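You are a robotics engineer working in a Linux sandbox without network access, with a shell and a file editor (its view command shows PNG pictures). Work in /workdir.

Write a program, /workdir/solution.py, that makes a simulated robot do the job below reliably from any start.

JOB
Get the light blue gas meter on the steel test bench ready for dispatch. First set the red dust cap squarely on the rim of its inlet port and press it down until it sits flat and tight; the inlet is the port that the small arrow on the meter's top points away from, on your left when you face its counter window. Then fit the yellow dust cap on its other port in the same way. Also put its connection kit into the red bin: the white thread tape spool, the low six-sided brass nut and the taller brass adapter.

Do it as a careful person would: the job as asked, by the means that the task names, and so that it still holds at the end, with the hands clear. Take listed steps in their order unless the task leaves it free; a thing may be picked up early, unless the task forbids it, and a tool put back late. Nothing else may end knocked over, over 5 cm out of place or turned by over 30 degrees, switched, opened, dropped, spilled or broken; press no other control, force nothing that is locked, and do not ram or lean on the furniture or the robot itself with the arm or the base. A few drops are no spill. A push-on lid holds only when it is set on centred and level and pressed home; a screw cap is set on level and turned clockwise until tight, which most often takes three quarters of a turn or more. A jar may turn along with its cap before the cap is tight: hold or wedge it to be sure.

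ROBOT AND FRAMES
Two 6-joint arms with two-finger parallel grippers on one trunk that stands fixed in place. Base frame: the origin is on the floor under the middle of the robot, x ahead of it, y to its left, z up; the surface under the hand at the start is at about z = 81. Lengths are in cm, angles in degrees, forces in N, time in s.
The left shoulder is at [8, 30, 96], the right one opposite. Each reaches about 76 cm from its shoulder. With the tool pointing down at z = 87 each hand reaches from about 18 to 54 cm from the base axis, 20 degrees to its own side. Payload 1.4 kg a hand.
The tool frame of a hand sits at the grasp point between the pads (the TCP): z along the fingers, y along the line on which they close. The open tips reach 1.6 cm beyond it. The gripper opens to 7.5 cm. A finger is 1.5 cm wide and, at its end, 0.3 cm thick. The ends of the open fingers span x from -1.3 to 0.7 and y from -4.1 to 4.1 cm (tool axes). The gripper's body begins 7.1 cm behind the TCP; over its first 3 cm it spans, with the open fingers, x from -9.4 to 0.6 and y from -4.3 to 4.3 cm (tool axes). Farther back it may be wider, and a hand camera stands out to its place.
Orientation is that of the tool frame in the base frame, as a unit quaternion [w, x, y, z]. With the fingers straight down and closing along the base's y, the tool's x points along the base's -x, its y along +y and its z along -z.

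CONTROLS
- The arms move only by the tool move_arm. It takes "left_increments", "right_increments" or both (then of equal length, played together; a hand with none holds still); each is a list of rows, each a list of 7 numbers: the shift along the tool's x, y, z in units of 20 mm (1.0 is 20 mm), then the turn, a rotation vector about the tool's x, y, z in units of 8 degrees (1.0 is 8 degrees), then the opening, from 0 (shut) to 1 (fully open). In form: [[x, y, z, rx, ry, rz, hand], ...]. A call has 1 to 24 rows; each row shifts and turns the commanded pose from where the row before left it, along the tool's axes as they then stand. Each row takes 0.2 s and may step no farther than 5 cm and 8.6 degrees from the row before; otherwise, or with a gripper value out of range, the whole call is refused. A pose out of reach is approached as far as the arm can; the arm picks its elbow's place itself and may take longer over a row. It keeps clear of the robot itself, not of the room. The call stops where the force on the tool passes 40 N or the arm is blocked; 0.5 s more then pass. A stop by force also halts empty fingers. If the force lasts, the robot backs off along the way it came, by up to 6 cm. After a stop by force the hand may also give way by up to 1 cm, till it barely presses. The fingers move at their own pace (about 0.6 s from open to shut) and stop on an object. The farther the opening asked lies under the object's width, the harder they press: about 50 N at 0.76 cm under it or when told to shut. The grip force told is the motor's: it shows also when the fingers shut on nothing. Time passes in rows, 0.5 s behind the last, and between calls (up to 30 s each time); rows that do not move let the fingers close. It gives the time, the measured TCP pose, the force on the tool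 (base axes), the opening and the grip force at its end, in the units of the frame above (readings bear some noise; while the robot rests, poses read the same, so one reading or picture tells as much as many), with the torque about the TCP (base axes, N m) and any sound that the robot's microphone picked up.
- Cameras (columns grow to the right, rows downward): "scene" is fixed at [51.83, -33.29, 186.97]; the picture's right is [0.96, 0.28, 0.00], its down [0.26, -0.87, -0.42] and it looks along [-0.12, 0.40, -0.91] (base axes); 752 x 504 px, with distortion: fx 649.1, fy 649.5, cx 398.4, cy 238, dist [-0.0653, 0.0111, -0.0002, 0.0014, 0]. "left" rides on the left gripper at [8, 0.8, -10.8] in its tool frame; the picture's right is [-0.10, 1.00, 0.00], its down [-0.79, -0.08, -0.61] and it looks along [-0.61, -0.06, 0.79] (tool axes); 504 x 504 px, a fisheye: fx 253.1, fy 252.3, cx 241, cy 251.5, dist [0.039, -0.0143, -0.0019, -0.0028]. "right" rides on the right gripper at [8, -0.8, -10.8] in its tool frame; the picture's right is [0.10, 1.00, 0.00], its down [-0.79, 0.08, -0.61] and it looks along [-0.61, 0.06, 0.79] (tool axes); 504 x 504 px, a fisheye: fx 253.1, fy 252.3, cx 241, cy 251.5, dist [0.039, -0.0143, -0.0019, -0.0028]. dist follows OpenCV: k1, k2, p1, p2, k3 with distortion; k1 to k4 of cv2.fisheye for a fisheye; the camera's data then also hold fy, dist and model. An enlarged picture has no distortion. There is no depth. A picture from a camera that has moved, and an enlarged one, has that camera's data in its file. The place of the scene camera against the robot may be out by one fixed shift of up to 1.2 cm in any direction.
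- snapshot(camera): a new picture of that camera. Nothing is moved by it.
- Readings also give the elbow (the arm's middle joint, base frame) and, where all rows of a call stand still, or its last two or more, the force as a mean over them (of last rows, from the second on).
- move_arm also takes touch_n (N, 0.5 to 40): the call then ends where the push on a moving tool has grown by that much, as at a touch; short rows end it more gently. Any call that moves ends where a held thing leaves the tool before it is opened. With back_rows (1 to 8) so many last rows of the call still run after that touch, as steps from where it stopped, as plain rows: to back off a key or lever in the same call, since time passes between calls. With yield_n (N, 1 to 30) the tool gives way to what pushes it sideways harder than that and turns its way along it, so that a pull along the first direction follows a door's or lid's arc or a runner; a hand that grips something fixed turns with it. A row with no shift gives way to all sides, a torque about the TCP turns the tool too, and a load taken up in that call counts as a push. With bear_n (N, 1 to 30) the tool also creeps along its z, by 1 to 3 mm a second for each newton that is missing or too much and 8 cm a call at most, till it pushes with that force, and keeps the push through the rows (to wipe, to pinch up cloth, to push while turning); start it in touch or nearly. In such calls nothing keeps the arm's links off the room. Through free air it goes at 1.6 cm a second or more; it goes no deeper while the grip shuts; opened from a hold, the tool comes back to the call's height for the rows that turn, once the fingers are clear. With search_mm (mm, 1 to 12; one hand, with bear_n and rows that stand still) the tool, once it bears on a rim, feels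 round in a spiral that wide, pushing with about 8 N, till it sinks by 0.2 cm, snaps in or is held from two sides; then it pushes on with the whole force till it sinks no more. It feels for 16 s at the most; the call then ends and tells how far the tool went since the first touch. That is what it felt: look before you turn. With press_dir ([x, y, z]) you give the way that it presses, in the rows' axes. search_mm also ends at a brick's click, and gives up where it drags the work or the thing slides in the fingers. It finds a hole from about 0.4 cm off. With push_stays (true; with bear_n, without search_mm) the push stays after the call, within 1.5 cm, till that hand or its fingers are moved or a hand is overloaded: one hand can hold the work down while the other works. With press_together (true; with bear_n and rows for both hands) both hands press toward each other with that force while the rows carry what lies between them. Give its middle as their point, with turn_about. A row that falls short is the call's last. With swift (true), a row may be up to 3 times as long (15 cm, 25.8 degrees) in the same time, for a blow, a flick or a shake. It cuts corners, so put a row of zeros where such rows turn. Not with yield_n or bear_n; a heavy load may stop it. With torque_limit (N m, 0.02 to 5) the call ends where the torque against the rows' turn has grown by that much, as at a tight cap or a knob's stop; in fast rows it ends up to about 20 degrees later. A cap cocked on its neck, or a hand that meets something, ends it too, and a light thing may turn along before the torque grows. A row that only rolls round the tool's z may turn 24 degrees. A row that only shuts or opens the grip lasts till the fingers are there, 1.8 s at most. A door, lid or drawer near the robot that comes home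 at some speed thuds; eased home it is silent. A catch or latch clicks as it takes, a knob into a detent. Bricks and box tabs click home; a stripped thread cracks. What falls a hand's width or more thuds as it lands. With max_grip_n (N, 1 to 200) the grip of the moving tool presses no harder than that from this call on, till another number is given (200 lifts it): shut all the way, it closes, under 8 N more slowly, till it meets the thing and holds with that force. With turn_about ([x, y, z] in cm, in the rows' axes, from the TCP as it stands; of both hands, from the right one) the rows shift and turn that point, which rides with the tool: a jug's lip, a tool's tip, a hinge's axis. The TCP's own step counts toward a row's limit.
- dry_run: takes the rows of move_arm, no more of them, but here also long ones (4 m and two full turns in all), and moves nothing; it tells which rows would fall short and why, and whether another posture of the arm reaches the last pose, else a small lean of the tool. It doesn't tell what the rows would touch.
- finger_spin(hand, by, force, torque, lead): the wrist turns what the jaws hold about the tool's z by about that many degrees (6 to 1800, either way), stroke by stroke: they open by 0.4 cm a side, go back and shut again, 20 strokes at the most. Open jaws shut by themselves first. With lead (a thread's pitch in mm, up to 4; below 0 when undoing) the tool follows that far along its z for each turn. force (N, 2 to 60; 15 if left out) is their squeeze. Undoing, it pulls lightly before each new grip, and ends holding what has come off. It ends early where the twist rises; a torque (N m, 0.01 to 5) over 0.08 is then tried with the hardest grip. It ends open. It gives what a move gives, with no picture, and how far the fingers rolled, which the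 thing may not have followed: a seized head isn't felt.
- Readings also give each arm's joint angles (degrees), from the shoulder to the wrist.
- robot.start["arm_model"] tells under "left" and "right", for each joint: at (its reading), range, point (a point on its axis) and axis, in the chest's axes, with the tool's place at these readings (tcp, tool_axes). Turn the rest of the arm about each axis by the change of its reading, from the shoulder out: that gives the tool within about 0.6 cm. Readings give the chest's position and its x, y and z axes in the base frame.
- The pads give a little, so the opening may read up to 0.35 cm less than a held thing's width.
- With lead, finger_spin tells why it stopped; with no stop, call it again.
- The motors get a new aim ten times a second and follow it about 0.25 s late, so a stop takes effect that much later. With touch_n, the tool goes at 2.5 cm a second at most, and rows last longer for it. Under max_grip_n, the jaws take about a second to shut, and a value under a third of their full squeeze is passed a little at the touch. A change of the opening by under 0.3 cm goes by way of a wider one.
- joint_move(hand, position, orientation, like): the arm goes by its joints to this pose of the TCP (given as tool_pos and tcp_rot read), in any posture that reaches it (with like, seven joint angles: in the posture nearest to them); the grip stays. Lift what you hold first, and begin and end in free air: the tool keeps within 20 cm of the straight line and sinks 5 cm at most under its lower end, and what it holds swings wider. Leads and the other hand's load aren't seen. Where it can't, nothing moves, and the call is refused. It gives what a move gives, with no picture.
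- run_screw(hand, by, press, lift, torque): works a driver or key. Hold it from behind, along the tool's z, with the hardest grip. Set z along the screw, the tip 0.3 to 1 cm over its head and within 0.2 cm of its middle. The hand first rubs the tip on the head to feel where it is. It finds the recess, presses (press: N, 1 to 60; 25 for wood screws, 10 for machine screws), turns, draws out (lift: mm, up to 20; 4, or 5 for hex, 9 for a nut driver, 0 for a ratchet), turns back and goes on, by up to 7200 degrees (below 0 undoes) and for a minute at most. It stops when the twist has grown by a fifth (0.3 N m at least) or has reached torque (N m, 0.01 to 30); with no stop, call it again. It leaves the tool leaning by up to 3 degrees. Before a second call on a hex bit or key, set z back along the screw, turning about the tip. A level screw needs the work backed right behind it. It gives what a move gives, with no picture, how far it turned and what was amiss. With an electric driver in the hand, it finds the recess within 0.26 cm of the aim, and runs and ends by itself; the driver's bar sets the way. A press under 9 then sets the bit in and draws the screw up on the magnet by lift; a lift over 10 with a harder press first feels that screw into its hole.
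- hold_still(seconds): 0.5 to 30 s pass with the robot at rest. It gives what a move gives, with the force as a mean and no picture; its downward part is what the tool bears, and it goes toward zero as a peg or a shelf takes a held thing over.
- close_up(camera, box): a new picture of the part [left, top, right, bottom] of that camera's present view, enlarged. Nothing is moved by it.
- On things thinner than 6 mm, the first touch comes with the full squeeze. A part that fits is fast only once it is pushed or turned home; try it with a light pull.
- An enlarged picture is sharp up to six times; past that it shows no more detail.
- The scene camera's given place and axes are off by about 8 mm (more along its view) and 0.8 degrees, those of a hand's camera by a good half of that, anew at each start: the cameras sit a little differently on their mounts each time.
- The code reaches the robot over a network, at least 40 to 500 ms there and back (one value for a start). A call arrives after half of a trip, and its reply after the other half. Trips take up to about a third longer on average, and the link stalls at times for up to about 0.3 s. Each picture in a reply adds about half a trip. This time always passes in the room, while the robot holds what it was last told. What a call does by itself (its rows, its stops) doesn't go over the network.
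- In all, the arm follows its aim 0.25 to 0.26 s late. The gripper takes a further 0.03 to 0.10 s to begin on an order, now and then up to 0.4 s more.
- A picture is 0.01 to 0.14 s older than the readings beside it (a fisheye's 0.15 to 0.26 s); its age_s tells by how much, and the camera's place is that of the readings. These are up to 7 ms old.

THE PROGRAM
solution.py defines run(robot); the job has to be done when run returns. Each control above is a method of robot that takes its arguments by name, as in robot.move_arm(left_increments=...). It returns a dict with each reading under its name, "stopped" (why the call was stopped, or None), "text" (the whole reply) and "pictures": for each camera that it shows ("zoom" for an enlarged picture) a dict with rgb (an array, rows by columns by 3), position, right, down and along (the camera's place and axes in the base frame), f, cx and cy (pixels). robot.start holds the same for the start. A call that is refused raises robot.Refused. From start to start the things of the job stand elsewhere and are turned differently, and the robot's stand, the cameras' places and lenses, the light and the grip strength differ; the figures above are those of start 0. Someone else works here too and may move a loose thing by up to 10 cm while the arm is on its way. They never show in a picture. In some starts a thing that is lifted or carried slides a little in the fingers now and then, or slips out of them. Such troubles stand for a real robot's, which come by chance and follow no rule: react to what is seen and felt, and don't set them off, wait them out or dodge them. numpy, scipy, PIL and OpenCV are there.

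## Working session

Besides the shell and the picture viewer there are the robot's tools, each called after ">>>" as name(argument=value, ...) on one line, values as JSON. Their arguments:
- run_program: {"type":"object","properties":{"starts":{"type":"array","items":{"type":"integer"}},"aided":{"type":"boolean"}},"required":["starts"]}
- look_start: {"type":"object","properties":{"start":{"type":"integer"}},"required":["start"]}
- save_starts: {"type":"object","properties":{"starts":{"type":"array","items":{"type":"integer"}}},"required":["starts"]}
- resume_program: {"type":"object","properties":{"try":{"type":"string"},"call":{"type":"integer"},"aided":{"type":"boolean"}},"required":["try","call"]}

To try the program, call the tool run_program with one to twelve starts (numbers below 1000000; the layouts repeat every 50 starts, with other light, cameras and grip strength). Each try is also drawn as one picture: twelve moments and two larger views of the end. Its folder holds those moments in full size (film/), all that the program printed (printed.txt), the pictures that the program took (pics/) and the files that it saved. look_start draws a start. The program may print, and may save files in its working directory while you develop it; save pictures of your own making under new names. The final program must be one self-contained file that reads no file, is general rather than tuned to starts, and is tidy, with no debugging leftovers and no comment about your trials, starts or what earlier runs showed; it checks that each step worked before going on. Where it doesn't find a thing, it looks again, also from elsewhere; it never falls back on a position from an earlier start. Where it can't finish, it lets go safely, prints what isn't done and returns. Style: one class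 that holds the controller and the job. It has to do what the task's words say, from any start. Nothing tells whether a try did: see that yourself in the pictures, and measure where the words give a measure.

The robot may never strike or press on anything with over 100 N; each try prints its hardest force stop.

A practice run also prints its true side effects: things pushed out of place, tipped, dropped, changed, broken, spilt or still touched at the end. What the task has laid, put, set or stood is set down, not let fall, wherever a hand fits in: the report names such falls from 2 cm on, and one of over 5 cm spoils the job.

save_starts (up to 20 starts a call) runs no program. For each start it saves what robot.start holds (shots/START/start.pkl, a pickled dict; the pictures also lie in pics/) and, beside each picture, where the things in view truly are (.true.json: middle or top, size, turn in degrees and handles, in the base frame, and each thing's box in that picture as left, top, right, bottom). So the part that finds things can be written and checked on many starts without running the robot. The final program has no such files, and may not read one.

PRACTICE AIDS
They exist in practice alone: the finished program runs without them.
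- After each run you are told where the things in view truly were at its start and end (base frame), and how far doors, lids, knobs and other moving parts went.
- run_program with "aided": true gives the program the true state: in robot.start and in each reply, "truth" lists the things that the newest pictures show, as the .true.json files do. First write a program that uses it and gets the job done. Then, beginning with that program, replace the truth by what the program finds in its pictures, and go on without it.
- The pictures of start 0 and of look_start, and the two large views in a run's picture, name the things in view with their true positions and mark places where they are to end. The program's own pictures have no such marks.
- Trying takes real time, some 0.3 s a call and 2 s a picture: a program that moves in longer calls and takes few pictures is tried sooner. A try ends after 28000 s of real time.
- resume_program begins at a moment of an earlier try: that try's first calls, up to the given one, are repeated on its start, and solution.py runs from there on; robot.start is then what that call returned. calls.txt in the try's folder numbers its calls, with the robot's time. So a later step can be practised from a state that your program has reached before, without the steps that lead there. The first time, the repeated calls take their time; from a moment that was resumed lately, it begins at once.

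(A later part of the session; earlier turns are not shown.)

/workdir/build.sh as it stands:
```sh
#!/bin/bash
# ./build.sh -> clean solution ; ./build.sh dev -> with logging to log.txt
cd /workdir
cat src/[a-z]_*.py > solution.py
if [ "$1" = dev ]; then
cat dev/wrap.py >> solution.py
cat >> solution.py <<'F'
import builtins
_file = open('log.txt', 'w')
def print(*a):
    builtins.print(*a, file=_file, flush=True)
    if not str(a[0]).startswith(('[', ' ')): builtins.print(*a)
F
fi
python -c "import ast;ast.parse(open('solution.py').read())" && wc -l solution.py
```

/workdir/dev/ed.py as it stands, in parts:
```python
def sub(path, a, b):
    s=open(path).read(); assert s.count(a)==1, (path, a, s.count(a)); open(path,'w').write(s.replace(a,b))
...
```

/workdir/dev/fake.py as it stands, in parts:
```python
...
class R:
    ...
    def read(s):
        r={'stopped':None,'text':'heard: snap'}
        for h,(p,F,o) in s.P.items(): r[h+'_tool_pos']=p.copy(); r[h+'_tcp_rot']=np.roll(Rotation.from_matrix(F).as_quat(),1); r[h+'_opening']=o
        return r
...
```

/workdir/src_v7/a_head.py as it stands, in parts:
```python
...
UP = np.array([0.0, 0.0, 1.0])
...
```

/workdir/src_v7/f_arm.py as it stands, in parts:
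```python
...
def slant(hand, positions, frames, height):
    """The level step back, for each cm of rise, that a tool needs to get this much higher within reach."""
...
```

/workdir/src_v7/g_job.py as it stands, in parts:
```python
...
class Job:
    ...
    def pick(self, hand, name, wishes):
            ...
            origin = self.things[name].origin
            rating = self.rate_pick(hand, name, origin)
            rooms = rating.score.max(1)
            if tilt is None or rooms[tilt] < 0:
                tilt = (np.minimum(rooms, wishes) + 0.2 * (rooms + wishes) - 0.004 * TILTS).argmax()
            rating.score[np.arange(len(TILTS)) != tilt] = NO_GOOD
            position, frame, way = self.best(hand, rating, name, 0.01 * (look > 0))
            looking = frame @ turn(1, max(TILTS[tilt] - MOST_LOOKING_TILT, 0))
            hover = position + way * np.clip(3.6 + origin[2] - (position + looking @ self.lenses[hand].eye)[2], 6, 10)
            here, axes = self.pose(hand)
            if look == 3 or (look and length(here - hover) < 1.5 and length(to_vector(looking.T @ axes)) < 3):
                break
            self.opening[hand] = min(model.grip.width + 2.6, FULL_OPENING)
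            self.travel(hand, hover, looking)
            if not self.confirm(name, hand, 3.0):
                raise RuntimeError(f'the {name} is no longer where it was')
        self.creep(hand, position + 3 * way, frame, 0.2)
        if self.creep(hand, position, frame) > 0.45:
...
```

>>> run_program(starts=[27,77,127,20], aided=true)

```text
start 27: the program ran to its end; ended at 927 s after 342 calls; force stops 0; side effects: none; picture: runs/033_start27/film.png
truly, at the start (base frame, cm): gas meter middle [63.9, -6.4, 95.0], turned 3.0 degrees; thread tape middle [58.8, 10.6, 81.7], turned 87.0 degrees; flat-cell bin middle [67.7, 25.7, 85.0], turned -180.0 degrees; union nut middle [54.1, 35.9, 81.9], turned -14.0 degrees; brass adapter middle [58.8, 47.2, 83.0], turned -164.0 degrees; dust cap middle [56.0, -27.0, 81.8], turned -90.0 degrees; dust cap middle [58.0, -21.0, 81.8], turned -90.0 degrees; clamp button middle [49.6, 47.5, 76.7], slid to -0.0 (shut 0.0, open 0.4); left flap latch middle [51.4, 41.8, 58.4], slid to 0.0 (shut 0.0, open 2.0); flow nozzle middle [79.5, 29.6, 83.1], turned -90.0 degrees; flow nozzle middle [79.0, 22.6, 83.1], turned -70.0 degrees; blanking cap middle [80.0, -37.0, 81.3], turned -90.0 degrees; jack knob middle [79.5, -18.0, 85.2], turned to 1079.3 degrees (shut 0.0, open 1080.0); worn gasket middle [78.5, 12.6, 81.1], turned -90.0 degrees; pipe clamp middle [79.9, -46.2, 81.7], turned 110.0 degrees
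truly, at the end (base frame, cm): gas meter middle [63.9, -6.4, 95.0], turned 3.0 degrees; thread tape middle [68.8, 28.2, 82.1], turned 158.0 degrees; flat-cell bin middle [67.7, 25.7, 85.0], turned -180.0 degrees; union nut middle [68.9, 27.6, 83.8], turned 0.0 degrees; brass adapter middle [69.7, 22.6, 83.4], turned 153.0 degrees; clamp button middle [49.6, 47.5, 76.7], slid to -0.0 (shut 0.0, open 0.4); dust cap middle [55.0, -24.0, 81.8], turned -68.0 degrees
truly, parts that move: clamp button slides from 0 (shut) to 4 (open) mm: -0 at the start, -0 to -0 on the way, -0 at the end; left flap latch slides from 0 (shut) to 20 (open) mm: 0 at the start, 0 to 0 on the way, 0 at the end; jack knob turns from 0 (shut) to 1080 (open) degrees: 1079.3 at the start, 1079.3 to 1079.3 on the way, 1079.3 at the end; pipe sealing head slides from 0 (shut) to 9 (open) mm: 3.3 at the start, 3.3 to 3.3 on the way, 3.3 at the end; pick-up head turns from 0 (shut) to 50 (open) degrees: 0 at the start, 0 to 0 on the way, 0 at the end; jack plate slides from 0 (shut) to 24 (open) mm: 24 at the start, 24 to 24 on the way, 24 at the end; jack link turns from -10 (shut) to 1 (open) degrees: -0 at the start, -0 to -0 on the way, -0 at the end; jack link turns from -10 (shut) to 1 (open) degrees: -0 at the start, -0 to -0 on the way, -0 at the end
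yellow cap: a pose is out of reach
yellow cap: a pose is out of reach
yellow cap: a pose is out of reach
yellow cap: a pose is out of reach
yellow cap: a pose is out of reach
adapter: the adapter is no longer where it was
Not done: the yellow cap is not on the outlet

start 77: the program ran to its end; ended at 889 s after 291 calls; force stops 0; side effects: none; picture: runs/033_start77/film.png
truly, at the start (base frame, cm): gas meter middle [63.9, -6.4, 95.0], turned 3.0 degrees; thread tape middle [58.8, 10.6, 81.7], turned 87.0 degrees; flat-cell bin middle [67.7, 25.7, 85.0], turned -180.0 degrees; union nut middle [54.1, 35.9, 81.9], turned -14.0 degrees; brass adapter middle [58.8, 47.2, 83.0], turned -164.0 degrees; dust cap middle [56.0, -27.0, 81.8], turned -90.0 degrees; dust cap middle [58.0, -21.0, 81.8], turned -90.0 degrees; clamp button middle [49.6, 47.5, 76.7], slid to -0.0 (shut 0.0, open 0.4); left flap latch middle [51.4, 41.8, 58.4], slid to 0.0 (shut 0.0, open 2.0); flow nozzle middle [79.5, 29.6, 83.1], turned -90.0 degrees; flow nozzle middle [79.0, 22.6, 83.1], turned -70.0 degrees; blanking cap middle [80.0, -37.0, 81.3], turned -90.0 degrees; jack knob middle [79.5, -18.0, 85.2], turned to 1079.3 degrees (shut 0.0, open 1080.0); worn gasket middle [78.5, 12.6, 81.1], turned -90.0 degrees
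truly, at the end (base frame, cm): gas meter middle [63.9, -6.4, 95.0], turned 3.0 degrees; thread tape middle [68.7, 27.5, 82.1], turned 81.0 degrees; flat-cell bin middle [67.7, 25.7, 85.0], turned -180.0 degrees; union nut middle [68.8, 27.4, 83.8], turned 0.0 degrees; brass adapter middle [70.3, 22.0, 83.4], turned 134.0 degrees; clamp button middle [49.6, 47.5, 76.7], slid to -0.0 (shut 0.0, open 0.4); dust cap middle [56.0, -27.0, 81.8], turned -90.0 degrees
truly, parts that move: clamp button slides from 0 (shut) to 4 (open) mm: -0 at the start, -0 to -0 on the way, -0 at the end; left flap latch slides from 0 (shut) to 20 (open) mm: 0 at the start, 0 to 0 on the way, 0 at the end; jack knob turns from 0 (shut) to 1080 (open) degrees: 1079.3 at the start, 1079.3 to 1079.3 on the way, 1079.3 at the end; pick-up head turns from 0 (shut) to 50 (open) degrees: 0 at the start, 0 to 0 on the way, 0 at the end; pipe sealing head slides from 0 (shut) to 9 (open) mm: 3.3 at the start, 3.3 to 3.3 on the way, 3.3 at the end; jack plate slides from 0 (shut) to 24 (open) mm: 24 at the start, 24 to 24 on the way, 24 at the end; jack link turns from -10 (shut) to 1 (open) degrees: -0 at the start, -0 to -0 on the way, -0 at the end; jack link turns from -10 (shut) to 1 (open) degrees: -0 at the start, -0 to -0 on the way, -0 at the end
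yellow cap: a pose is out of reach
yellow cap: a pose is out of reach
yellow cap: a pose is out of reach
yellow cap: a pose is out of reach
yellow cap: a pose is out of reach
Not done: the yellow cap is not on the outlet

start 127: the program ran to its end; ended at 814 s after 293 calls; force stops 0; side effects: none; picture: runs/033_start127/film.png
truly, at the start (base frame, cm): gas meter middle [63.9, -6.4, 95.0], turned 3.0 degrees; thread tape middle [58.8, 10.6, 81.7], turned 87.0 degrees; flat-cell bin middle [67.7, 25.7, 85.0], turned -180.0 degrees; union nut middle [54.1, 35.9, 81.9], turned -14.0 degrees; brass adapter middle [58.8, 47.2, 83.0], turned -164.0 degrees; dust cap middle [56.0, -27.0, 81.8], turned -90.0 degrees; dust cap middle [58.0, -21.0, 81.8], turned -90.0 degrees; clamp button middle [49.6, 47.5, 76.7], slid to -0.0 (shut 0.0, open 0.4); left flap latch middle [51.4, 41.8, 58.4], slid to 0.0 (shut 0.0, open 2.0); flow nozzle middle [79.5, 29.6, 83.1], turned -90.0 degrees; flow nozzle middle [79.0, 22.6, 83.1], turned -70.0 degrees; blanking cap middle [80.0, -37.0, 81.3], turned -90.0 degrees; jack knob middle [79.5, -18.0, 85.2], turned to 1079.3 degrees (shut 0.0, open 1080.0); worn gasket middle [78.5, 12.6, 81.1], turned -90.0 degrees; pipe clamp middle [79.9, -46.2, 81.7], turned 110.0 degrees
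truly, at the end (base frame, cm): gas meter middle [63.9, -6.4, 95.0], turned 3.0 degrees; thread tape middle [68.7, 28.3, 82.1], turned 159.0 degrees; flat-cell bin middle [67.7, 25.7, 85.0], turned -180.0 degrees; union nut middle [68.6, 27.6, 83.8], turned -5.0 degrees; brass adapter middle [70.0, 22.0, 83.4], turned 157.0 degrees; clamp button middle [49.6, 47.5, 76.7], slid to -0.0 (shut 0.0, open 0.4); dust cap middle [56.0, -27.0, 81.8], turned -90.0 degrees
truly, parts that move: clamp button slides from 0 (shut) to 4 (open) mm: -0 at the start, -0 to -0 on the way, -0 at the end; left flap latch slides from 0 (shut) to 20 (open) mm: 0 at the start, 0 to 0 on the way, 0 at the end; jack knob turns from 0 (shut) to 1080 (open) degrees: 1079.3 at the start, 1079.3 to 1079.3 on the way, 1079.3 at the end; pipe sealing head slides from 0 (shut) to 9 (open) mm: 3.3 at the start, 3.3 to 3.3 on the way, 3.3 at the end; pick-up head turns from 0 (shut) to 50 (open) degrees: 0 at the start, 0 to 0 on the way, 0 at the end; jack plate slides from 0 (shut) to 24 (open) mm: 24 at the start, 24 to 24 on the way, 24 at the end; jack link turns from -10 (shut) to 1 (open) degrees: -0 at the start, -0 to -0 on the way, -0 at the end; clamp ram slides from -1 (shut) to 34 (open) mm: 0 at the start, 0 to 0 on the way, 0 at the end
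yellow cap: a pose is out of reach
yellow cap: a pose is out of reach
yellow cap: a pose is out of reach
yellow cap: a pose is out of reach
yellow cap: a pose is out of reach
Not done: the yellow cap is not on the outlet

start 20: the program ran to its end; ended at 524 s after 257 calls; force stops 0; side effects: none; picture: runs/033_start20/film.png
truly, at the start (base frame, cm): gas meter middle [53.4, -2.2, 95.0], turned 0.0 degrees; thread tape middle [47.8, 32.9, 81.7], turned -116.0 degrees; flat-cell bin middle [58.1, 17.8, 85.0], turned 6.0 degrees; union nut middle [57.8, 32.3, 81.9], turned 107.0 degrees; brass adapter middle [57.1, 48.2, 83.0], turned -179.0 degrees; dust cap middle [48.0, -31.0, 81.8], turned -90.0 degrees; dust cap middle [46.0, -37.0, 81.8], turned -90.0 degrees; clamp button middle [39.6, 37.5, 76.7], slid to -0.0 (shut 0.0, open 0.4); jack knob middle [69.5, -28.0, 85.2], turned to 1079.3 degrees (shut 0.0, open 1080.0); flow nozzle middle [69.5, 31.1, 83.1], turned -90.0 degrees; flow nozzle middle [69.0, 24.1, 83.1], turned -70.0 degrees; left flap latch middle [41.4, 31.8, 58.4], slid to 0.0 (shut 0.0, open 2.0); blanking cap middle [70.0, -47.0, 81.3], turned -90.0 degrees; pipe clamp middle [69.9, -56.2, 81.7], turned 110.0 degrees; clamp ram middle [79.0, 41.5, 94.5], slid to 0.0 (shut -0.1, open 3.4); jack plate middle [82.0, -28.0, 89.7], slid to 2.4 (shut 0.0, open 2.4)
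truly, at the end (base frame, cm): gas meter middle [53.4, -2.2, 95.0], turned 0.0 degrees; thread tape middle [62.5, 16.0, 82.1], turned -105.0 degrees; flat-cell bin middle [60.1, 17.8, 85.0], turned 9.0 degrees; union nut middle [62.6, 14.9, 83.8], turned -174.0 degrees; brass adapter middle [60.0, 20.4, 83.4], turned -166.0 degrees
truly, parts that move: clamp button slides from 0 (shut) to 4 (open) mm: -0 at the start, -0 to -0 on the way, -0 at the end; jack knob turns from 0 (shut) to 1080 (open) degrees: 1079.3 at the start, 1079.3 to 1079.3 on the way, 1079.3 at the end; left flap latch slides from 0 (shut) to 20 (open) mm: 0 at the start, 0 to 0 on the way, 0 at the end; clamp ram slides from -1 (shut) to 34 (open) mm: 0 at the start, 0 to 0 on the way, 0 at the end; jack plate slides from 0 (shut) to 24 (open) mm: 24 at the start, 24 to 24 on the way, 24 at the end; jack link turns from -10 (shut) to 1 (open) degrees: -0 at the start, -0 to -0 on the way, -0 at the end; pipe sealing head slides from 0 (shut) to 9 (open) mm: 3.3 at the start, 3.3 to 3.3 on the way, 3.3 at the end; pick-up head turns from 0 (shut) to 50 (open) degrees: 0 at the start, 0 to 0 on the way, 0 at the end
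adapter: the fingers missed the adapter
The meter is capped and its kit is in the bin.
```

```bash
cd /workdir; grep -n -B25 -m1 "out of reach" runs/033_start77/log.txt | cut -c1-260; echo ......;  grep -n -B25 -m1 "out of reach" runs/033_start27/log.txt | cut -c1-260
```

```text
84-[90 150]      skew [-0.1  0.2  0.9] -> [ 64.38  -5.02 105.04]
85-[90 150]      arrow 0.11
86-[90 150] == locate meter left
87-[92 161] travel r at [ 23.4 -46.9  99. ] tilt 0 hd -46 op 0.79
88-[94 171] travel l at [ 55.3  -0.5 118.8] tilt 70 hd -31 op 7.51
89-[95 171]   fit#26 meter hand [ 65.   -4.6 104.9] y5 ln [-1.  1.] sup 0.78 t0.96 err [ 1.2  0.2 -0.7] ty3 tt0
90-[95 171]      skew [ 0.4  0.8 -1. ] -> [ 64.72  -4.69 104.72]
91-[95 171]      arrow 0.48
92-[95 171] == locate yellow cap
93-[97 182] travel l at [23.  47.1 98.8] tilt 1 hd 46 op 7.51
94-[98 188] travel r at [ 48.2 -26.7  95.4] tilt 26 hd 3 op 0.79
95-[99 188]   fit#27 yellow cap hand [ 55.4 -26.9  81.2] y-0 ln [-0. -0.] sup 0.87 t1.00 err [-0.6  0.1  0.2] ty-90 tt0
96-[99 188]      skew [-0.1 -0.2  1. ] -> [ 55.52 -26.91  81.19]
97-[99 188] == fetch_cap left yellow cap right
98-[99 188] == locate yellow cap left
99-[100 194] travel r at [ 23.  -47.2  98.8] tilt 0 hd -46 op 0.79
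100-[103 209] travel l at [ 44.5 -19.3  99.5] tilt 49 hd -39 op 7.51
101-[104 209]   fit#28 yellow cap hand [ 56.1 -26.   81.4] y-0 ln [-1.  0.] sup 0.84 t1.00 err [0.1 1.  0.4] ty-90 tt0
102-[104 209]      skew [ 1.3  0.7 -1. ] -> [ 55.89 -26.29  81.36]
103-[104 209] == pick left yellow cap
104-[104 209]   best yellow cap score 0.22 [ 55.32 -25.72  82.21] [0. 0. 1.]
105-[105 214] travel l at [ 55.5 -25.6  91. ] tilt 75 hd -44 op 6.9
106-[106 214]   fit#29 yellow cap hand [ 56.4 -27.1  81.1] y0 ln [-0. -0.] sup 0.88 t1.00 err [ 0.4 -0.1  0.1] ty-90 tt0
107-[106 214]      skew [ 1.2  0.6 -1.1] -> [ 56.38 -27.08  81.06]
108-[106 214]   best yellow cap score 0.20 [ 55.77 -26.57  81.91] [0. 0. 1.]
109:yellow cap: a pose is out of reach
......
103-[102 147]      skew [-0.6 -0.7  0.9] -> [ 64.2   -5.1  105.19]
104-[102 147]      arrow 0.11
105-[102 147] == locate meter left
106-[104 156] travel r at [ 23.1 -47.   98.8] tilt 1 hd -46 op 0.88
107-[106 165] travel l at [ 55.2  -0.5 119. ] tilt 70 hd -31 op 7.49
108-[107 165]   fit#37 meter hand [ 64.6  -4.4 104.9] y5 ln [-1.  0.] sup 0.80 t0.95 err [ 0.8  0.4 -0.6] ty3 tt0
109-[107 165]      skew [ 0.3 -0.3 -0.8] -> [ 64.58  -4.58 104.97]
110-[107 165]      arrow 0.43
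111-[107 165] == locate yellow cap
112-[109 176] travel l at [23.2 47.2 98.9] tilt 0 hd 46 op 7.49
113-[110 181] travel r at [ 48.3 -26.6  95.8] tilt 26 hd 4 op 0.88
114-[111 181]   fit#38 yellow cap hand [ 55.5 -26.8  81.2] y-0 ln [-0.  0.] sup 0.86 t1.00 err [-0.5  0.2  0.2] ty-90 tt0
115-[111 181]      skew [-0.1 -0.7  1. ] -> [ 55.53 -26.9   81.18]
116-[111 181] == fetch_cap left yellow cap right
117-[111 181] == locate yellow cap left
118-[112 188] travel r at [ 23.2 -47.   98.8] tilt 1 hd -46 op 0.88
119-[115 200] travel l at [ 43.1 -17.7  95.2] tilt 47 hd -39 op 7.49
120-[116 200]   fit#39 yellow cap hand [ 56.4 -26.4  81.3] y-0 ln [-1.  2.] sup 0.80 t1.00 err [0.4 0.6 0.3] ty-90 tt0
121-[116 200]      skew [ 2.7  0.3 -0.4] -> [ 55.78 -26.98  81.06]
122-[116 200] == pick left yellow cap
123-[116 200]   best yellow cap score 0.21 [ 55.21 -26.41  81.91] [0. 0. 1.]
124-[117 205] travel l at [ 54.9 -26.6  90.2] tilt 75 hd -45 op 6.91
125-[118 205]   fit#40 yellow cap hand [ 56.4 -26.8  81. ] y0 ln [-1. -1.] sup 0.83 t1.00 err [0.4 0.2 0. ] ty-90 tt0
126-[118 205]      skew [ 2.7 -0.6 -0.4] -> [ 56.47 -26.94  81.06]
127-[118 205]   best yellow cap score 0.19 [ 55.85 -26.43  81.91] [0. 0. 1.]
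128:yellow cap: a pose is out of reach
```

```bash
cd /workdir; cat src/f_arm.py; cat dev/wrap.py; cat dev/hard.py; cat dev/fake.py
```

```text
# ---------------------------------------------------------------- the arms and their room

JOINT_LOW = np.array([-140, -88, 14, -88, 2, -118])
JOINT_HIGH = np.array([140, 118, 175, 88, 178, 118])
JOINT_RESERVE = np.array([5, 5, 20, 6, 8, 8])
STIFFNESS = np.array([80, 80, 80, 10, 10, 10])  # N m per radian
FRICTION = np.array([0.16, 0.6, 0.2, 0.14, 0.22, 0.2])  # by how much a command leads a joint that just moves
MOST_LEAD = np.array([1.0, 2.0, 2.6, 2.5, 1.5, 1.5])  # beyond that, against something that the hand touches
WRIST_TO_TCP = np.array([4.4, 0, 16.63])
PAD = np.array([-0.1, 0, 0.8])  # the middle of the pads' ends
TIP_CORNER = np.array([0.65, 0, 1.6])  # the corner of the fingertips that is lowest when the tool is tilted


def forward(hand, joints):
    """Tool pose for six joint angles (or a stack of them), with each joint's axis and a point on it."""
    s = SIDE[hand]
    q = np.moveaxis(joints, -1, 0)
    frame = turn(2, -s * q[0])
    point = np.broadcast_to([6, 30 * s, 96], frame.shape[:-1])
    axes, points = [-s * frame[..., 2]], [point]
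    for link, axis, sign, angle in (([2, 0, 0], 1, 1, q[1]), ([0, 0, 26.4], 1, 1, q[2]), ([-6, 0, 24.5], 1, 1, q[3]),
                                    ([0, 0, 7.4], 0, -s, q[4] - 90), ([0, 0, 0], 2, -s, q[5])):
        point = point + frame @ link
        axes.append(sign * frame[..., axis])
        points.append(point)
        frame = frame @ turn(axis, sign * angle)
    return point + frame @ WRIST_TO_TCP, frame, np.stack(axes, -2), np.stack(points, -2)


def inverse(hand, position, frame):
    """Joint angles for a tool pose (or a stack of them); a pose out of reach gives a stretched elbow."""
    s = SIDE[hand]
    x, y, z = np.moveaxis(position - frame @ WRIST_TO_TCP - [6, 30 * s, 96], -1, 0)
    azimuth = np.degrees(np.arctan2(y, x))
    wrist = turn(2, -azimuth) @ frame
    pitch = np.arctan2(wrist[..., 0, 2], wrist[..., 2, 2]) % (2 * np.pi)
    yaw, roll = -np.arcsin(wrist[..., 1, 2]), np.arctan2(wrist[..., 1, 0], wrist[..., 1, 1])
    out, up = np.hypot(x, y) - 2 - 7.4 * np.sin(pitch), z - 7.4 * np.cos(pitch)
    bend = np.arccos(np.clip((out ** 2 + up ** 2 - 26.4 ** 2 - 25.22 ** 2) / (2 * 26.4 * 25.22), -1, 1))
    shoulder = np.arctan2(out, up) - np.arctan2(25.22 * np.sin(bend), 26.4 + 25.22 * np.cos(bend))
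    shoulder, elbow = np.degrees(shoulder), np.degrees(bend) + 13.76
    return np.stack([-s * azimuth, shoulder, elbow, np.degrees(pitch) - shoulder - elbow,
                     90 - s * np.degrees(yaw), -s * np.degrees(roll)], -1)


def reachable(joints, reserve=1.0):
    return np.all((joints > JOINT_LOW + reserve * JOINT_RESERVE) & (joints < JOINT_HIGH - reserve * 6), -1)


def slant(hand, positions, frames, height):
    """The level step back, for each cm of rise, that a tool needs to get this much higher within reach."""
    steps = -0.9 * heading_of(frames)
    for share in (0.6, 0.3, 0):
        step = -share * heading_of(frames)
        fits = reachable(inverse(hand, positions + height * (UP + step), frames), 0.8)
        steps = np.where(fits[..., None], step, steps)
    return steps


def hand_spheres(hand, opening):
    """Spheres (x, y, z, radius) in the tool frame that stand for the gripper and its camera."""
    chains = [[(-4.4, 0, -10.5, 3.2), (-4.4, 0, -16.6, 3.7)],
              [(1, 0, -12.1, 0.7), (8, 0.8 * SIDE[hand], -12.1, 0.7)], [(8.8, 0.9 * SIDE[hand], -11.8, 1.6)] * 2]
    for s in (1, -1):
        sections = [(0.15, 1.45, 0.15), (0.3, 0, 0.3), (0.65, -2, 0.65), (1.1, -4, 1.1), (2.3, -6.3, 1.3)]
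        for edge in ([0.5, 0.35, 0, -0.45, -0.6], [-0.45, -1.8, -3.5, -5.2, -8.2]):
            chains.append([(x, s * (opening / 2 + y), z, r) for x, (y, z, r) in zip(edge, sections)])
        chains.append([(-0.6, s * (opening / 2 + 2.3), -6.3, 1.3), (-8.2, s * (opening / 2 + 2.3), -6.3, 1.3)])
        chains.append([(x, s * y, z, 0.9) for x, y, z in ((-0.3, 0, -8), (-0.3, 3.4, -8), (-0.3, 3.4, -10),
                                                          (-8.5, 3.4, -9))])
    spheres = []
    for chain in map(np.array, chains):
        for a, b in zip(chain, chain[1:]):
            spheres.append(np.linspace(a, b, int(length(b - a) / max(0.9, 1.3 * a[3])) + 1, endpoint=False))
        spheres.append(chain[-1:])
    return np.vstack(spheres)


def load_spheres(held):
    """The same for a thing in the hand."""
    return np.array([[*(held.offset + held.axis * z), held.shape.half[0]] for z in (0.3, held.shape.height - 0.3)])


def solid(centre, half, low, high, yaw=0.0, corner=0.0):
    """An upright box with rounded corners, as an obstacle."""
    return np.array([*centre[:2], (low + high) / 2, half[0] - corner, half[1] - corner, (high - low) / 2, yaw, corner])


def distance_to(solids, points):
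    nearest = np.full(points.shape[:-1], 99, np.float32)
    px, py, pz = np.moveaxis(points.astype(np.float32), -1, 0)
    for x, y, z, half_x, half_y, half_z, yaw, corner in np.array(solids, np.float32):
        cos, sin = np.cos(np.radians(yaw)), np.sin(np.radians(yaw))
        u, v = np.abs((px - x) * cos + (py - y) * sin) - half_x, np.abs((py - y) * cos - (px - x) * sin) - half_y
        out = np.hypot(np.maximum(u, 0), np.maximum(v, 0)) + np.minimum(np.maximum(u, v), 0) - corner
        up = np.abs(pz - z) - half_z
        gap = np.hypot(np.maximum(out, 0), np.maximum(up, 0)) + np.minimum(np.maximum(out, up), 0)
        nearest = np.minimum(nearest, gap)
    return nearest


def clearance(hand, joints, spheres, solids):
    """Least distance of the spheres, the wrist's motor and the forearm from the solids for each set of joint angles."""
    position, frame, axes, points = forward(hand, joints)
    elbow, wrist, middle = np.moveaxis(points[..., 2:5, :], -2, 0)
    out = SIDE[hand] * axes[..., 4, :]
    links = [*np.linspace(elbow, wrist, 6), middle + 3.5 * out, middle + 7 * out, (wrist + middle) / 2 + 4.5 * out]
    placed = position[..., None, :] + spheres[:, :3] @ np.swapaxes(frame, -1, -2)
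    centres = np.concatenate([placed, np.stack(links, -2)], -2)
    return (distance_to(solids, centres) - np.r_[spheres[:, 3], [4.5] * 6, [3.6] * 3]).min(-1)


def joint_path(waypoints, step):
    """Joint angles along straight legs between waypoints, the tool moving about step cm from one to the next."""
    legs = []
    for a, b in zip(waypoints, waypoints[1:]):
        travel = length((b - a) * [0.9, 0.9, 0.75, 0.45, 0.35, 0.3])
        legs.append(np.linspace(a, b, int(travel / step) + 2)[1:])
    return np.vstack(legs)


def plan_path(hand, start, goal, spheres, solids, margin, least_x):
    """Waypoints of a short way that keeps the margin and stays beyond least_x, as far as its ends do; or None."""
    ends = np.array([start, goal])
    gaps, places = clearance(hand, ends, spheres, solids), forward(hand, ends)[0]

    def free(waypoints):
        path = joint_path(waypoints, 2.0)
        track = forward(hand, path)[0]
        needed = np.minimum(margin, (gaps - 0.3 + 0.3 * length(track[:, None] - places)).min(1))
        far_enough = track[:, 0].min() > min(least_x, *places[:, 0] - 1)
        return far_enough and np.all(clearance(hand, path, spheres, solids) > needed)

    if free(ends):
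        return ends
    generator = np.random.default_rng(0)
    for count, spread in ((1, 8), (1, 16), (2, 12), (1, 30), (2, 25), (2, 40)):
        shares = np.sort(generator.random((400, count, 1)), 1)
        vias = start + shares * (goal - start) + generator.normal(0, spread, (400, count, 6)) * [0.7, 1, 1, 1, 0.5, 0.2]
        vias = vias[reachable(vias, 0.5).all(1) & (clearance(hand, vias, spheres, solids) > margin).all(1)]
        routes = [np.vstack([start, via, goal]) for via in vias]
        for route in sorted(routes, key=lambda route: len(joint_path(route, 1.0)))[:80]:
            if free(route):
                return route
    return None


# ================= development logging only
import pickle, functools, time as _time, traceback
np.set_printoptions(suppress=True, linewidth=220, precision=2)
_LOG = []; _J = []; _TRUTH = {}; _NAMES = {'meter': 'gas meter', 'bin': 'flat-cell bin', 'tape': 'thread tape', 'nut': 'union nut', 'adapter': 'brass adapter', 'red cap': 'dust cap', 'yellow cap': 'dust cap'}
class _Spy:
    def __init__(s, robot): s._r = robot; s.start = robot.start; s.Refused = robot.Refused; s.truth = []; s.take(robot.start)
    def take(s, r):
        t = r.get('truth') or []
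        t = t['things'] if isinstance(t, dict) else t
        if t: s.truth = t
        return r
    def __getattr__(s, k):
        f = getattr(s._r, k)
        def g(**kw):
            r = s.take(f(**kw)); s.n = s.__dict__.get('n', 0) + 1
            for l in r['text'].splitlines():
                if l.startswith('heard'): print('     ', l)
            return r
        return g
def _true(name, near):
    c = [t for t in _J[0].robot.truth if t['name'] == _NAMES.get(name, 'gas meter') and 'foot_top_z' in t]
    if not c: return ''
    t = min(c, key=lambda t: length(np.array(t['centre']) - near)); o = np.array([*t['centre'][:2], t['foot_top_z'][0]])
    if t['name'] == 'gas meter':
        o = o + turn(2, t['yaw']) @ [0, 1.6, 24.57]
        if name != 'meter': o = min((o + turn(2, t['yaw']) @ [x, 0, 0] for x in (-6.5, 6.5)), key=lambda p: length(p - near))
    return f"err {(near - o).round(1)} ty{t['yaw']:.0f} tt{t['tilt']}"
def _say(*a): print(f"[{_J[0].robot.__dict__.get('n', 0)} {_J[0].reading['time']:.0f}]", *a)
_best_fit = best_fit
def best_fit(view, shape, poses, reach, lean):
    f = _best_fit(view, shape, poses, reach, lean); name = ([k for k, v in SHAPES.items() if v.parts is shape.parts] + ['meter'])[0]; rest = {1: '', -1: ' UPSIDE', 0: ' SIDE'}[round(shape.rotation[2, 2])]
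    v = dict(vars(view)); v['rgb'] = cv2.imencode('.jpg', np.clip(view.rgb, 0, 255).astype(np.uint8), [cv2.IMWRITE_JPEG_QUALITY, 97])[1]
    _LOG.append(dict(name=name, rest=rest, view=v, origin=f.origin, axes=f.axes, support=f.support, truth=_J[0].robot.truth, guess=poses[len(poses) // 2], reach=reach, capped=list(_J[0].capped)))
    _say(f"  fit#{len(_LOG)-1} {name}{rest} {'scene' if view.eye[2] > 150 else 'hand'} {f.origin.round(1)} y{np.degrees(np.arctan2(f.axes[1,0], f.axes[0,0])):.0f} ln {np.degrees(np.cross(f.axes[:,2], UP))[:2].round(0)} sup {f.support:.2f} t{f.tint:.2f}", _true(name, f.origin))
    return f
def _desc(job, hand):
    p, F = job.pose(hand); F = F @ job.skew[hand]
    return f"{hand[0]} at {p.round(1)} tilt {np.degrees(np.arccos(-F[2,2])):.0f} hd {np.degrees(np.arctan2(-F[0,1], F[1,1])):.0f} op {job.reading[hand+'_opening']}"
def _hook(name, after=None, before=None):
    f = getattr(Job, name)
    @functools.wraps(f)
    def g(s, *a, **k):
        n0 = s.robot.__dict__.get('n', 0)
        if before: before(s, a)
        r = f(s, *a, **k)
        if after: after(s, a, r, s.robot.__dict__.get('n', 0) - n0)
        return r
    setattr(Job, name, g)
_hook('travel', lambda s, a, r, n: _say('travel', _desc(s, a[0])))
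_hook('creep', lambda s, a, r, n: _say(f'  creep {n}', _desc(s, a[0]), 'miss', s.pose(a[0])[0] - a[1], 'lead', (s.aim[a[0]] - s.joints(a[0])).round(1)))
_hook('calibrate', lambda s, a, r, n: _say('mount', a[0], s.mount[a[0]], n))
_hook('level', lambda s, a, r, n: _say('     skew', to_vector(s.skew[a[0]]).round(1), '->', a[1].origin))
_hook('find_edge', lambda s, a, r, n: _say('edge', s.edge))
_hook('best', lambda s, a, r, n: _say('  best', a[2], 'score %.2f' % a[1].score.max(), r[0], r[2]))
_hook('set_fingers', lambda s, a, r, n: _say('fingers', _desc(s, a[0])))
_hook('inspect_grip', lambda s, a, r, n: _say('  grip', s.held[a[0]].offset, s.held[a[0]].axis))
for _n in ('fetch_cap', 'seat', 'press', 'stow', 'pick', 'put', 'survey', 'locate', 'get_clear', 'fit_cap'):
    _hook(_n, before=lambda s, a, _n=_n: _say('==', _n, *[x for x in a if isinstance(x, (str, list))]))
_SERVO = []; _play = Job.play
def _logged_play(s, hand, path):
    a0, j0 = np.array(s.aim[hand]), s.joints(hand)
    try: _play(s, hand, path)
    finally: _SERVO.append((s.robot.__dict__.get('n', 0), hand, a0, j0, np.array(path), s.joints(hand), np.array(s.reading[hand + '_contact_force']), s.reading[hand + '_opening'], bool(s.held[hand])))
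Job.play = _logged_play
_sight = Job.support_in_sight
def _logged_sight(s, name, view, fit):
    r = _sight(s, name, view, fit)
    if abs(r - fit.support) > 0.02: _say('     in sight %.2f' % r)
    return r
Job.support_in_sight = _logged_sight
_arrow = arrow_match
def arrow_match(*a):
    m = _arrow(*a); _say('     arrow %.2f' % m); return m
_edge = front_edge
def front_edge(view, near):
    v = dict(vars(view)); v['rgb'] = cv2.imencode('.jpg', np.clip(view.rgb, 0, 255).astype(np.uint8), [cv2.IMWRITE_JPEG_QUALITY, 97])[1]
    _LOG.append(dict(name='edge', view=v, origin=near, truth=_J[0].robot.truth)); return _edge(view, near)
_lip = lip_match
def lip_match(*a):
    m = _lip(*a); _say('     lip %.2f' % m); return m
def run(robot):
    job = Job(_Spy(robot)); _J.append(job)
    try: job.run()
    except Exception: print(traceback.format_exc())
    finally: pickle.dump(_LOG, open('log.pkl', 'wb')); pickle.dump(_SERVO, open('servo.pkl', 'wb'))
_let_go = Job.let_go
def _logged_let_go(s, hand, gap):
    h = s.held[hand]; p, F = s.pose(hand)
    if h.name in CAPS and p[2] > 100:
        o = p + F @ h.offset; port = min(PORTS, key=lambda k: length(s.port(k) - o))
        _say('seated', h.name, 'off', o - s.port(port) - UP * RIM, 'axis', F @ h.axis)
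    _let_go(s, hand, gap)
Job.let_go = _logged_let_go
import sys; ARG=sys.argv[1:]
exec(open('/workdir/dev/fake.py').read().split("if __name__")[0])
CASES=[((63.9,-6.4),3,50,-21),((63.4,-1.9),-157,45,-21),((65.5,-3),0,50,-21),((65.5,-3),180,50,-26),((65.5,-3),20,50,-31),((65.5,2),-20,50,-21),((65,-12),200,50,-31),((65,2),160,50,-21),((66,-6),90,50,-26),((66,0),-90,50,-26),((65,-3),45,50,-26),((65,-3),135,50,-26)]
def hard(k):
    c,yaw,edge,y=CASES[k]; red=np.array([edge+8.,y,81])
    W={'red cap':[red,0],'yellow cap':[red-[2,6,0],0],'meter':[np.array([*c,81.])+turn(2,yaw)@[0,1.6,24.57],yaw],'bin':[np.array([67.7,25.7,81]),180],'tape':[np.array([56,14.,81]),0],'nut':[np.array([54.1,35.9,81]),0],'adapter':[np.array([58.8,47.2,81]),0]}
    return W,edge
F.stow=lambda s,n:None
if __name__=='__main__':
  for k in map(int,ARG):
    t=time.time(); j=F(*hard(k)); j.run(); print(k,CASES[k],f'{time.time()-t:.0f}s',*j.out[:14],flush=True)
"""Offline planning test: perfect arm, perfect sight."""
import sys,glob,time,os,json,traceback
exec(''.join(open(f).read() for f in sorted(glob.glob('/workdir/src/[a-z]_*.py'))))
np.set_printoptions(suppress=True,linewidth=200,precision=1)
os.chdir('/workdir/dev'); sys.path.insert(0,'.')
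from reach import layout
def world(i,seed=None):
    T=layout(i); W={}; caps=sorted([t for k,t in T.items() if 'dust' in k],key=lambda t:-t['centre'][0])
    red=np.array([*caps[0]['centre'][:2],81.]); W['red cap']=[red,0]; W['yellow cap']=[red-[2,6,0],0]
    for k,n in (('bin','flat-cell bin'),('tape','thread tape'),('nut','union nut'),('adapter','brass adapter')): W[k]=[np.array([*T[n]['centre'][:2],81.]),T[n]['yaw']]
    m=T['gas meter']; W['meter']=[np.array([*m['centre'][:2],81.])+turn(2,m['yaw'])@[0,1.6,24.57],m['yaw']]
    edge=red[0]-8
    if seed is not None:
        g=np.random.default_rng(seed*100+i); c=W['meter'][0]-turn(2,m['yaw'])@[0,1.6,0]; y=g.uniform(-180,180); W['meter']=[c+turn(2,y)@[0,1.6,0],y]
        R={'meter':11,'bin':9}
        def ok(): return all(length((W[a][0]-W[b][0])[:2])>R.get(a,2.9)+R.get(b,2.9) for a in W for b in W if a<b and k in (a,b)) and edge+R.get(k,3)*.7<W[k][0][0]<edge+24
        k=g.choice(list(W)); o=W[k][0]
        for _ in range(50):
            a=g.uniform(0,6.3); W[k][0]=o+g.uniform(4,10)*np.array([np.cos(a),np.sin(a),0])
            if ok(): break
        else: W[k][0]=o
        print('  moved',k,W[k][0]-o,'meter yaw %.0f'%y)
    return W,edge
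class R:
    class Refused(Exception): pass
    def __init__(s):
        s.P={h:[np.array([39.5,30*SIDE[h],89.]),attitude(0,0),7.5] for h in SIDE}; s.start=s.read(); s.start['pictures']={}; s.t=0
    def read(s):
        r={'stopped':None,'text':'heard: snap'}
        for h,(p,F,o) in s.P.items(): r[h+'_tool_pos']=p.copy(); r[h+'_tcp_rot']=np.roll(Rotation.from_matrix(F).as_quat(),1); r[h+'_opening']=o
        return r
    def move_arm(s,**k):
        (h,rows),=k.items(); h=h.split('_')[0]; P=s.P[h]
        for r in np.array(rows):
            assert length(r[:3])*2<5 and length(r[3:6])*8<8.6, r
            P[0]=P[0]+P[1]@r[:3]*2; P[1]=P[1]@to_matrix(r[3:6]*8); P[2]=r[6]*7.5 or s.job.shapes[s.job.target].grip.width; s.t+=.2
        return s.read()
FRICTION=FRICTION*0
class F(Job):
    def __init__(s,W,edge):
        r=R(); r.job=s; Job.__init__(s,r); s.W=W; s.E=edge; s.out=[]
        for h in SIDE:
            k=SIDE[h]; u,_,vt=np.linalg.svd(np.array([[-.1*k,1,0],[-.79,-.08*k,-.61],[-.61,-.06*k,.79]]).T)
            s.lenses[h]=SimpleNamespace(eye=np.array([8,.8*k,-10.8]),axes=u@vt,rgb=np.zeros((504,504,3),np.uint8),focal=np.array([253.,252]),centre=np.array([241,251.5]),fisheye=True,dist=np.array([.039,-.0143,-.0019,-.0028]))
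    def zoom(s,c,whole,m,r): return SimpleNamespace(**vars(whole))
    def sees(s,c,p,what):
        if c not in SIDE: return True
        P,Fr=s.pose(c); eye=P+Fr@s.lenses[c].eye; a=np.degrees(np.arccos(unit(p-eye)@Fr@s.lenses[c].axes[:,2]))
        if a>47 and what: s.out.append(f'!{what} {a:.0f}deg d{length(p-eye):.0f}')
        return s.close_up(c,p,3) is not None
    def calibrate(s,h):
        for p,hd in ((CLEAR,0),(PARKED,45)): s.play(h,joint_path([s.aim[h],inverse(h,p*[1,SIDE[h],1],attitude(0,hd*SIDE[h]))],2.3))
    def snapshot(s,c): pass
    def confirm(s,n,c,reach=2):
        if not s.sees(c,s.W[n][0]+UP*s.shapes[n].height/2,n if reach!=4 else ''): return False
        s.evidence[n]=.4; s.things[n]=SimpleNamespace(origin=s.W[n][0].copy(),yaw=s.W[n][1]); return True
    def scan(s,n,c,v): return s.confirm(n,c)
    def find_edge(s,h,n): s.edge=s.E
    def inspect_grip(s,h,needed=True): pass
    def measure_port(s,h,port,reach):
        if not s.sees(h,s.port(port)+UP*1.75,port): raise RuntimeError('port out of view')
    def pick(s,h,n,w): s.target=n; Job.pick(s,h,n,w); s.out.append(f"| {n[:3]} {h[0]} pick {s.last}")
    def let_go(s,h,g):
        n=s.held[h].name; Job.let_go(s,h,g); o=s.things[n].origin.copy(); b=s.W['bin']; l=(o-b[0])@turn(2,b[1])
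        s.out.append(f'put {s.last}'+(f' {l+[0,0,-.1]}' if n in KIT else ''))
        if n in KIT: o[2]=81.4+1.5*(n!='tape' and length((o-s.W['tape'][0])[:2])<2)
        elif o[2]<90: o[2]=81
        s.W[n]=[o,0]
    def best(s,h,r,what,inertia=0):
        p,Fr,w=Job.best(s,h,r,what,inertia); s.last=f"t{np.degrees(np.arccos(-Fr[2,2])):.0f}h{np.degrees(np.arctan2(-Fr[0,1],Fr[1,1])):.0f}={r.score.max():.1f}"; return p,Fr,w
if __name__=='__main__':
    seed=int(sys.argv[1]) or None
    for i in map(int,sys.argv[2:]):
        t=time.time(); j=F(*world(i,seed)); j.run(); print(i,f'{time.time()-t:.0f}s',*j.out,flush=True)
```

```bash
cd /workdir; cat > /tmp/p.py <<'E'
exec(open('/workdir/dev/ed.py').read())
sub(G,"""            hover = position + way * np.clip(3.6 + origin[2] - (position + looking @ self.lenses[hand].eye)[2], 6, 10)
""","""            height = np.clip(3.6 + origin[2] - (position + looking @ self.lenses[hand].eye)[2], 6, 10)
            hover = position + height * (UP + slant(hand, position, looking, height))
""")
E
python /tmp/p.py; cat dev/ed.py; cat dev/far.py; time python dev/hard.py 0 1
```

```text
def sub(path, a, b):
    s=open(path).read(); assert s.count(a)==1, (path, a, s.count(a)); open(path,'w').write(s.replace(a,b))
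def cut(path, a, b, new):
    s=open(path).read(); i=s.index(a); j=s.index(b,i); open(path,'w').write(s[:i]+new+s[j:])
G='/workdir/src/g_job.py'; H='/workdir/src/a_head.py'; W='/workdir/dev/wrap.py'
import sys; sys.argv=['x']
exec(open('/workdir/dev/fake.py').read().split("if __name__")[0])
def mk(c,yaw,edge=50):
    W={'meter':[np.array([*c,81.])+turn(2,yaw)@[0,1.6,24.57],yaw]}
    j=F(W,edge); j.edge=edge; j.confirm('meter','x'); return j
def table(j,port,hand,pad,elbow,tilts=np.arange(55,96,5)):
    out=[]
    for t in tilts:
        hs=np.arange(-90,91,2.); fr=attitude(t+0*hs,hs); best=(-9,0)
        P=j.port(port)+UP*(RIM+0.5)+UP*0.8-fr@[0,0,pad]
        q=inverse(hand,P,fr); q2=inverse(hand,P-UP*1.7,fr)
        ok=(q[:,2]>elbow)&np.all((q>JOINT_LOW+2)&(q<JOINT_HIGH-2)|(np.arange(6)==2),-1)
        room=clearance(hand,q2,j.spheres(hand,5.6),j.solids((port,)))
        room[~ok]=-9; i=room.argmax(); out.append(f'{t}:{room[i]:.1f}@{hs[i]:.0f}' if ok.any() else '')
    return ' '.join(out)
if __name__=='__main__':
  for c,yaw,port in (((63.9,-6.4),3,'outlet'),((63.4,-1.9),-157,'inlet'),((65.5,-3),0,'outlet'),((65.5,-3),180,'inlet'),((65.5,-3),20,'outlet')):
    j=mk(c,yaw); print(c,yaw,j.port(port))
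    for hand in SIDE:
        for pad,el in ((0.8,28),(1.3,28),(1.3,18)):
            s=table(j,port,hand,pad,el)
            if s.strip(): print('  ',hand,pad,el,s)
The meter is capped and its kit is in the bin.
0 ((63.9, -6.4), 3, 50, -21) 2s | red r pick t52h45=1.2 put t52h25=1.3 | yel l pick t90h-45=0.2 put t90h-45=0.4
The meter is capped and its kit is in the bin.
1 ((63.4, -1.9), -157, 45, -21) 2s | red l pick t85h-35=0.3 put t85h-45=-0.8 | yel r pick t57h5=2.0 put t57h25=2.0
real	0m4.048s
user	0m3.999s
sys	0m0.142s
```

```bash
cd /workdir; ./build.sh dev
```

```text
1631 solution.py
```

>>> run_program(starts=[77,127], aided=true)

```text
start 77: the program ran to its end; ended at 488 s after 229 calls; force stops 0; side effects: none; picture: runs/034_start77/film.png
truly, at the start (base frame, cm): gas meter middle [63.9, -6.4, 95.0], turned 3.0 degrees; thread tape middle [58.8, 10.6, 81.7], turned 87.0 degrees; flat-cell bin middle [67.7, 25.7, 85.0], turned -180.0 degrees; union nut middle [54.1, 35.9, 81.9], turned -14.0 degrees; brass adapter middle [58.8, 47.2, 83.0], turned -164.0 degrees; dust cap middle [56.0, -27.0, 81.8], turned -90.0 degrees; dust cap middle [58.0, -21.0, 81.8], turned -90.0 degrees; clamp button middle [49.6, 47.5, 76.7], slid to -0.0 (shut 0.0, open 0.4); left flap latch middle [51.4, 41.8, 58.4], slid to 0.0 (shut 0.0, open 2.0); flow nozzle middle [79.5, 29.6, 83.1], turned -90.0 degrees; flow nozzle middle [79.0, 22.6, 83.1], turned -70.0 degrees; blanking cap middle [80.0, -37.0, 81.3], turned -90.0 degrees; jack knob middle [79.5, -18.0, 85.2], turned to 1079.3 degrees (shut 0.0, open 1080.0); worn gasket middle [78.5, 12.6, 81.1], turned -90.0 degrees
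truly, at the end (base frame, cm): gas meter middle [63.9, -6.4, 95.0], turned 3.0 degrees; thread tape middle [69.3, 27.3, 82.1], turned 87.0 degrees; flat-cell bin middle [67.7, 25.7, 85.0], turned -180.0 degrees; union nut middle [69.5, 27.6, 83.8], turned -5.0 degrees; brass adapter middle [66.9, 22.3, 83.4], turned 173.0 degrees; clamp button middle [49.6, 47.5, 76.7], slid to -0.0 (shut 0.0, open 0.4)
truly, parts that move: clamp button slides from 0 (shut) to 4 (open) mm: -0 at the start, -0 to -0 on the way, -0 at the end; left flap latch slides from 0 (shut) to 20 (open) mm: 0 at the start, 0 to 0 on the way, 0 at the end; jack knob turns from 0 (shut) to 1080 (open) degrees: 1079.3 at the start, 1079.3 to 1079.3 on the way, 1079.3 at the end; pick-up head turns from 0 (shut) to 50 (open) degrees: 0 at the start, 0 to 0 on the way, 0 at the end; pipe sealing head slides from 0 (shut) to 9 (open) mm: 3.3 at the start, 3.3 to 3.3 on the way, 3.3 at the end; jack plate slides from 0 (shut) to 24 (open) mm: 24 at the start, 24 to 24 on the way, 24 at the end; jack link turns from -10 (shut) to 1 (open) degrees: -0 at the start, -0 to -0 on the way, -0 at the end; jack link turns from -10 (shut) to 1 (open) degrees: -0 at the start, -0 to -0 on the way, -0 at the end
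The meter is capped and its kit is in the bin.

start 127: the program ran to its end; ended at 2158 s after 613 calls; force stops 0; side effects: adapter on the floor; picture: runs/034_start127/film.png
truly, at the start (base frame, cm): gas meter middle [63.9, -6.4, 95.0], turned 3.0 degrees; thread tape middle [58.8, 10.6, 81.7], turned 87.0 degrees; flat-cell bin middle [67.7, 25.7, 85.0], turned -180.0 degrees; union nut middle [54.1, 35.9, 81.9], turned -14.0 degrees; brass adapter middle [58.8, 47.2, 83.0], turned -164.0 degrees; dust cap middle [56.0, -27.0, 81.8], turned -90.0 degrees; dust cap middle [58.0, -21.0, 81.8], turned -90.0 degrees; clamp button middle [49.6, 47.5, 76.7], slid to -0.0 (shut 0.0, open 0.4); left flap latch middle [51.4, 41.8, 58.4], slid to 0.0 (shut 0.0, open 2.0); flow nozzle middle [79.5, 29.6, 83.1], turned -90.0 degrees; flow nozzle middle [79.0, 22.6, 83.1], turned -70.0 degrees; blanking cap middle [80.0, -37.0, 81.3], turned -90.0 degrees; jack knob middle [79.5, -18.0, 85.2], turned to 1079.3 degrees (shut 0.0, open 1080.0); worn gasket middle [78.5, 12.6, 81.1], turned -90.0 degrees; pipe clamp middle [79.9, -46.2, 81.7], turned 110.0 degrees
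truly, at the end (base frame, cm): gas meter middle [63.9, -7.5, 95.0], turned -5.0 degrees; thread tape middle [69.2, 27.5, 82.1], turned 96.0 degrees; flat-cell bin middle [67.7, 25.7, 85.0], turned -180.0 degrees; union nut middle [69.1, 27.4, 83.8], turned -4.0 degrees; brass adapter middle [40.8, 3.5, 2.0], turned 78.0 degrees; clamp button middle [49.6, 47.5, 76.7], slid to -0.0 (shut 0.0, open 0.4); dust cap middle [56.0, -27.0, 81.8], turned -90.0 degrees
truly, parts that move: clamp button slides from 0 (shut) to 4 (open) mm: -0 at the start, -0 to -0 on the way, -0 at the end; left flap latch slides from 0 (shut) to 20 (open) mm: 0 at the start, 0 to 0 on the way, 0 at the end; jack knob turns from 0 (shut) to 1080 (open) degrees: 1079.3 at the start, 1079.3 to 1079.3 on the way, 1079.3 at the end; pipe sealing head slides from 0 (shut) to 9 (open) mm: 3.3 at the start, 3.3 to 3.3 on the way, 3.3 at the end; pick-up head turns from 0 (shut) to 50 (open) degrees: 0 at the start, 0 to 0 on the way, 0 at the end; jack plate slides from 0 (shut) to 24 (open) mm: 24 at the start, 24 to 24 on the way, 24 at the end; jack link turns from -10 (shut) to 1 (open) degrees: -0 at the start, -0 to -0 on the way, -0 at the end; clamp ram slides from -1 (shut) to 34 (open) mm: 0 at the start, 0 to 0 on the way, 0 at the end
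red cap: the arm did not arrive
red cap: the arm did not arrive
yellow cap: neither hand has room at the outlet
yellow cap: neither hand has room at the outlet
yellow cap: neither hand has room at the outlet
yellow cap: neither hand has room at the outlet
yellow cap: neither hand has room at the outlet
adapter: the adapter slipped out of the fingers
adapter: the adapter cannot be made out
adapter: the adapter cannot be made out
adapter: the adapter cannot be made out
adapter: the adapter cannot be made out
Not done: the yellow cap is not on the outlet; the adapter is not in the bin
```

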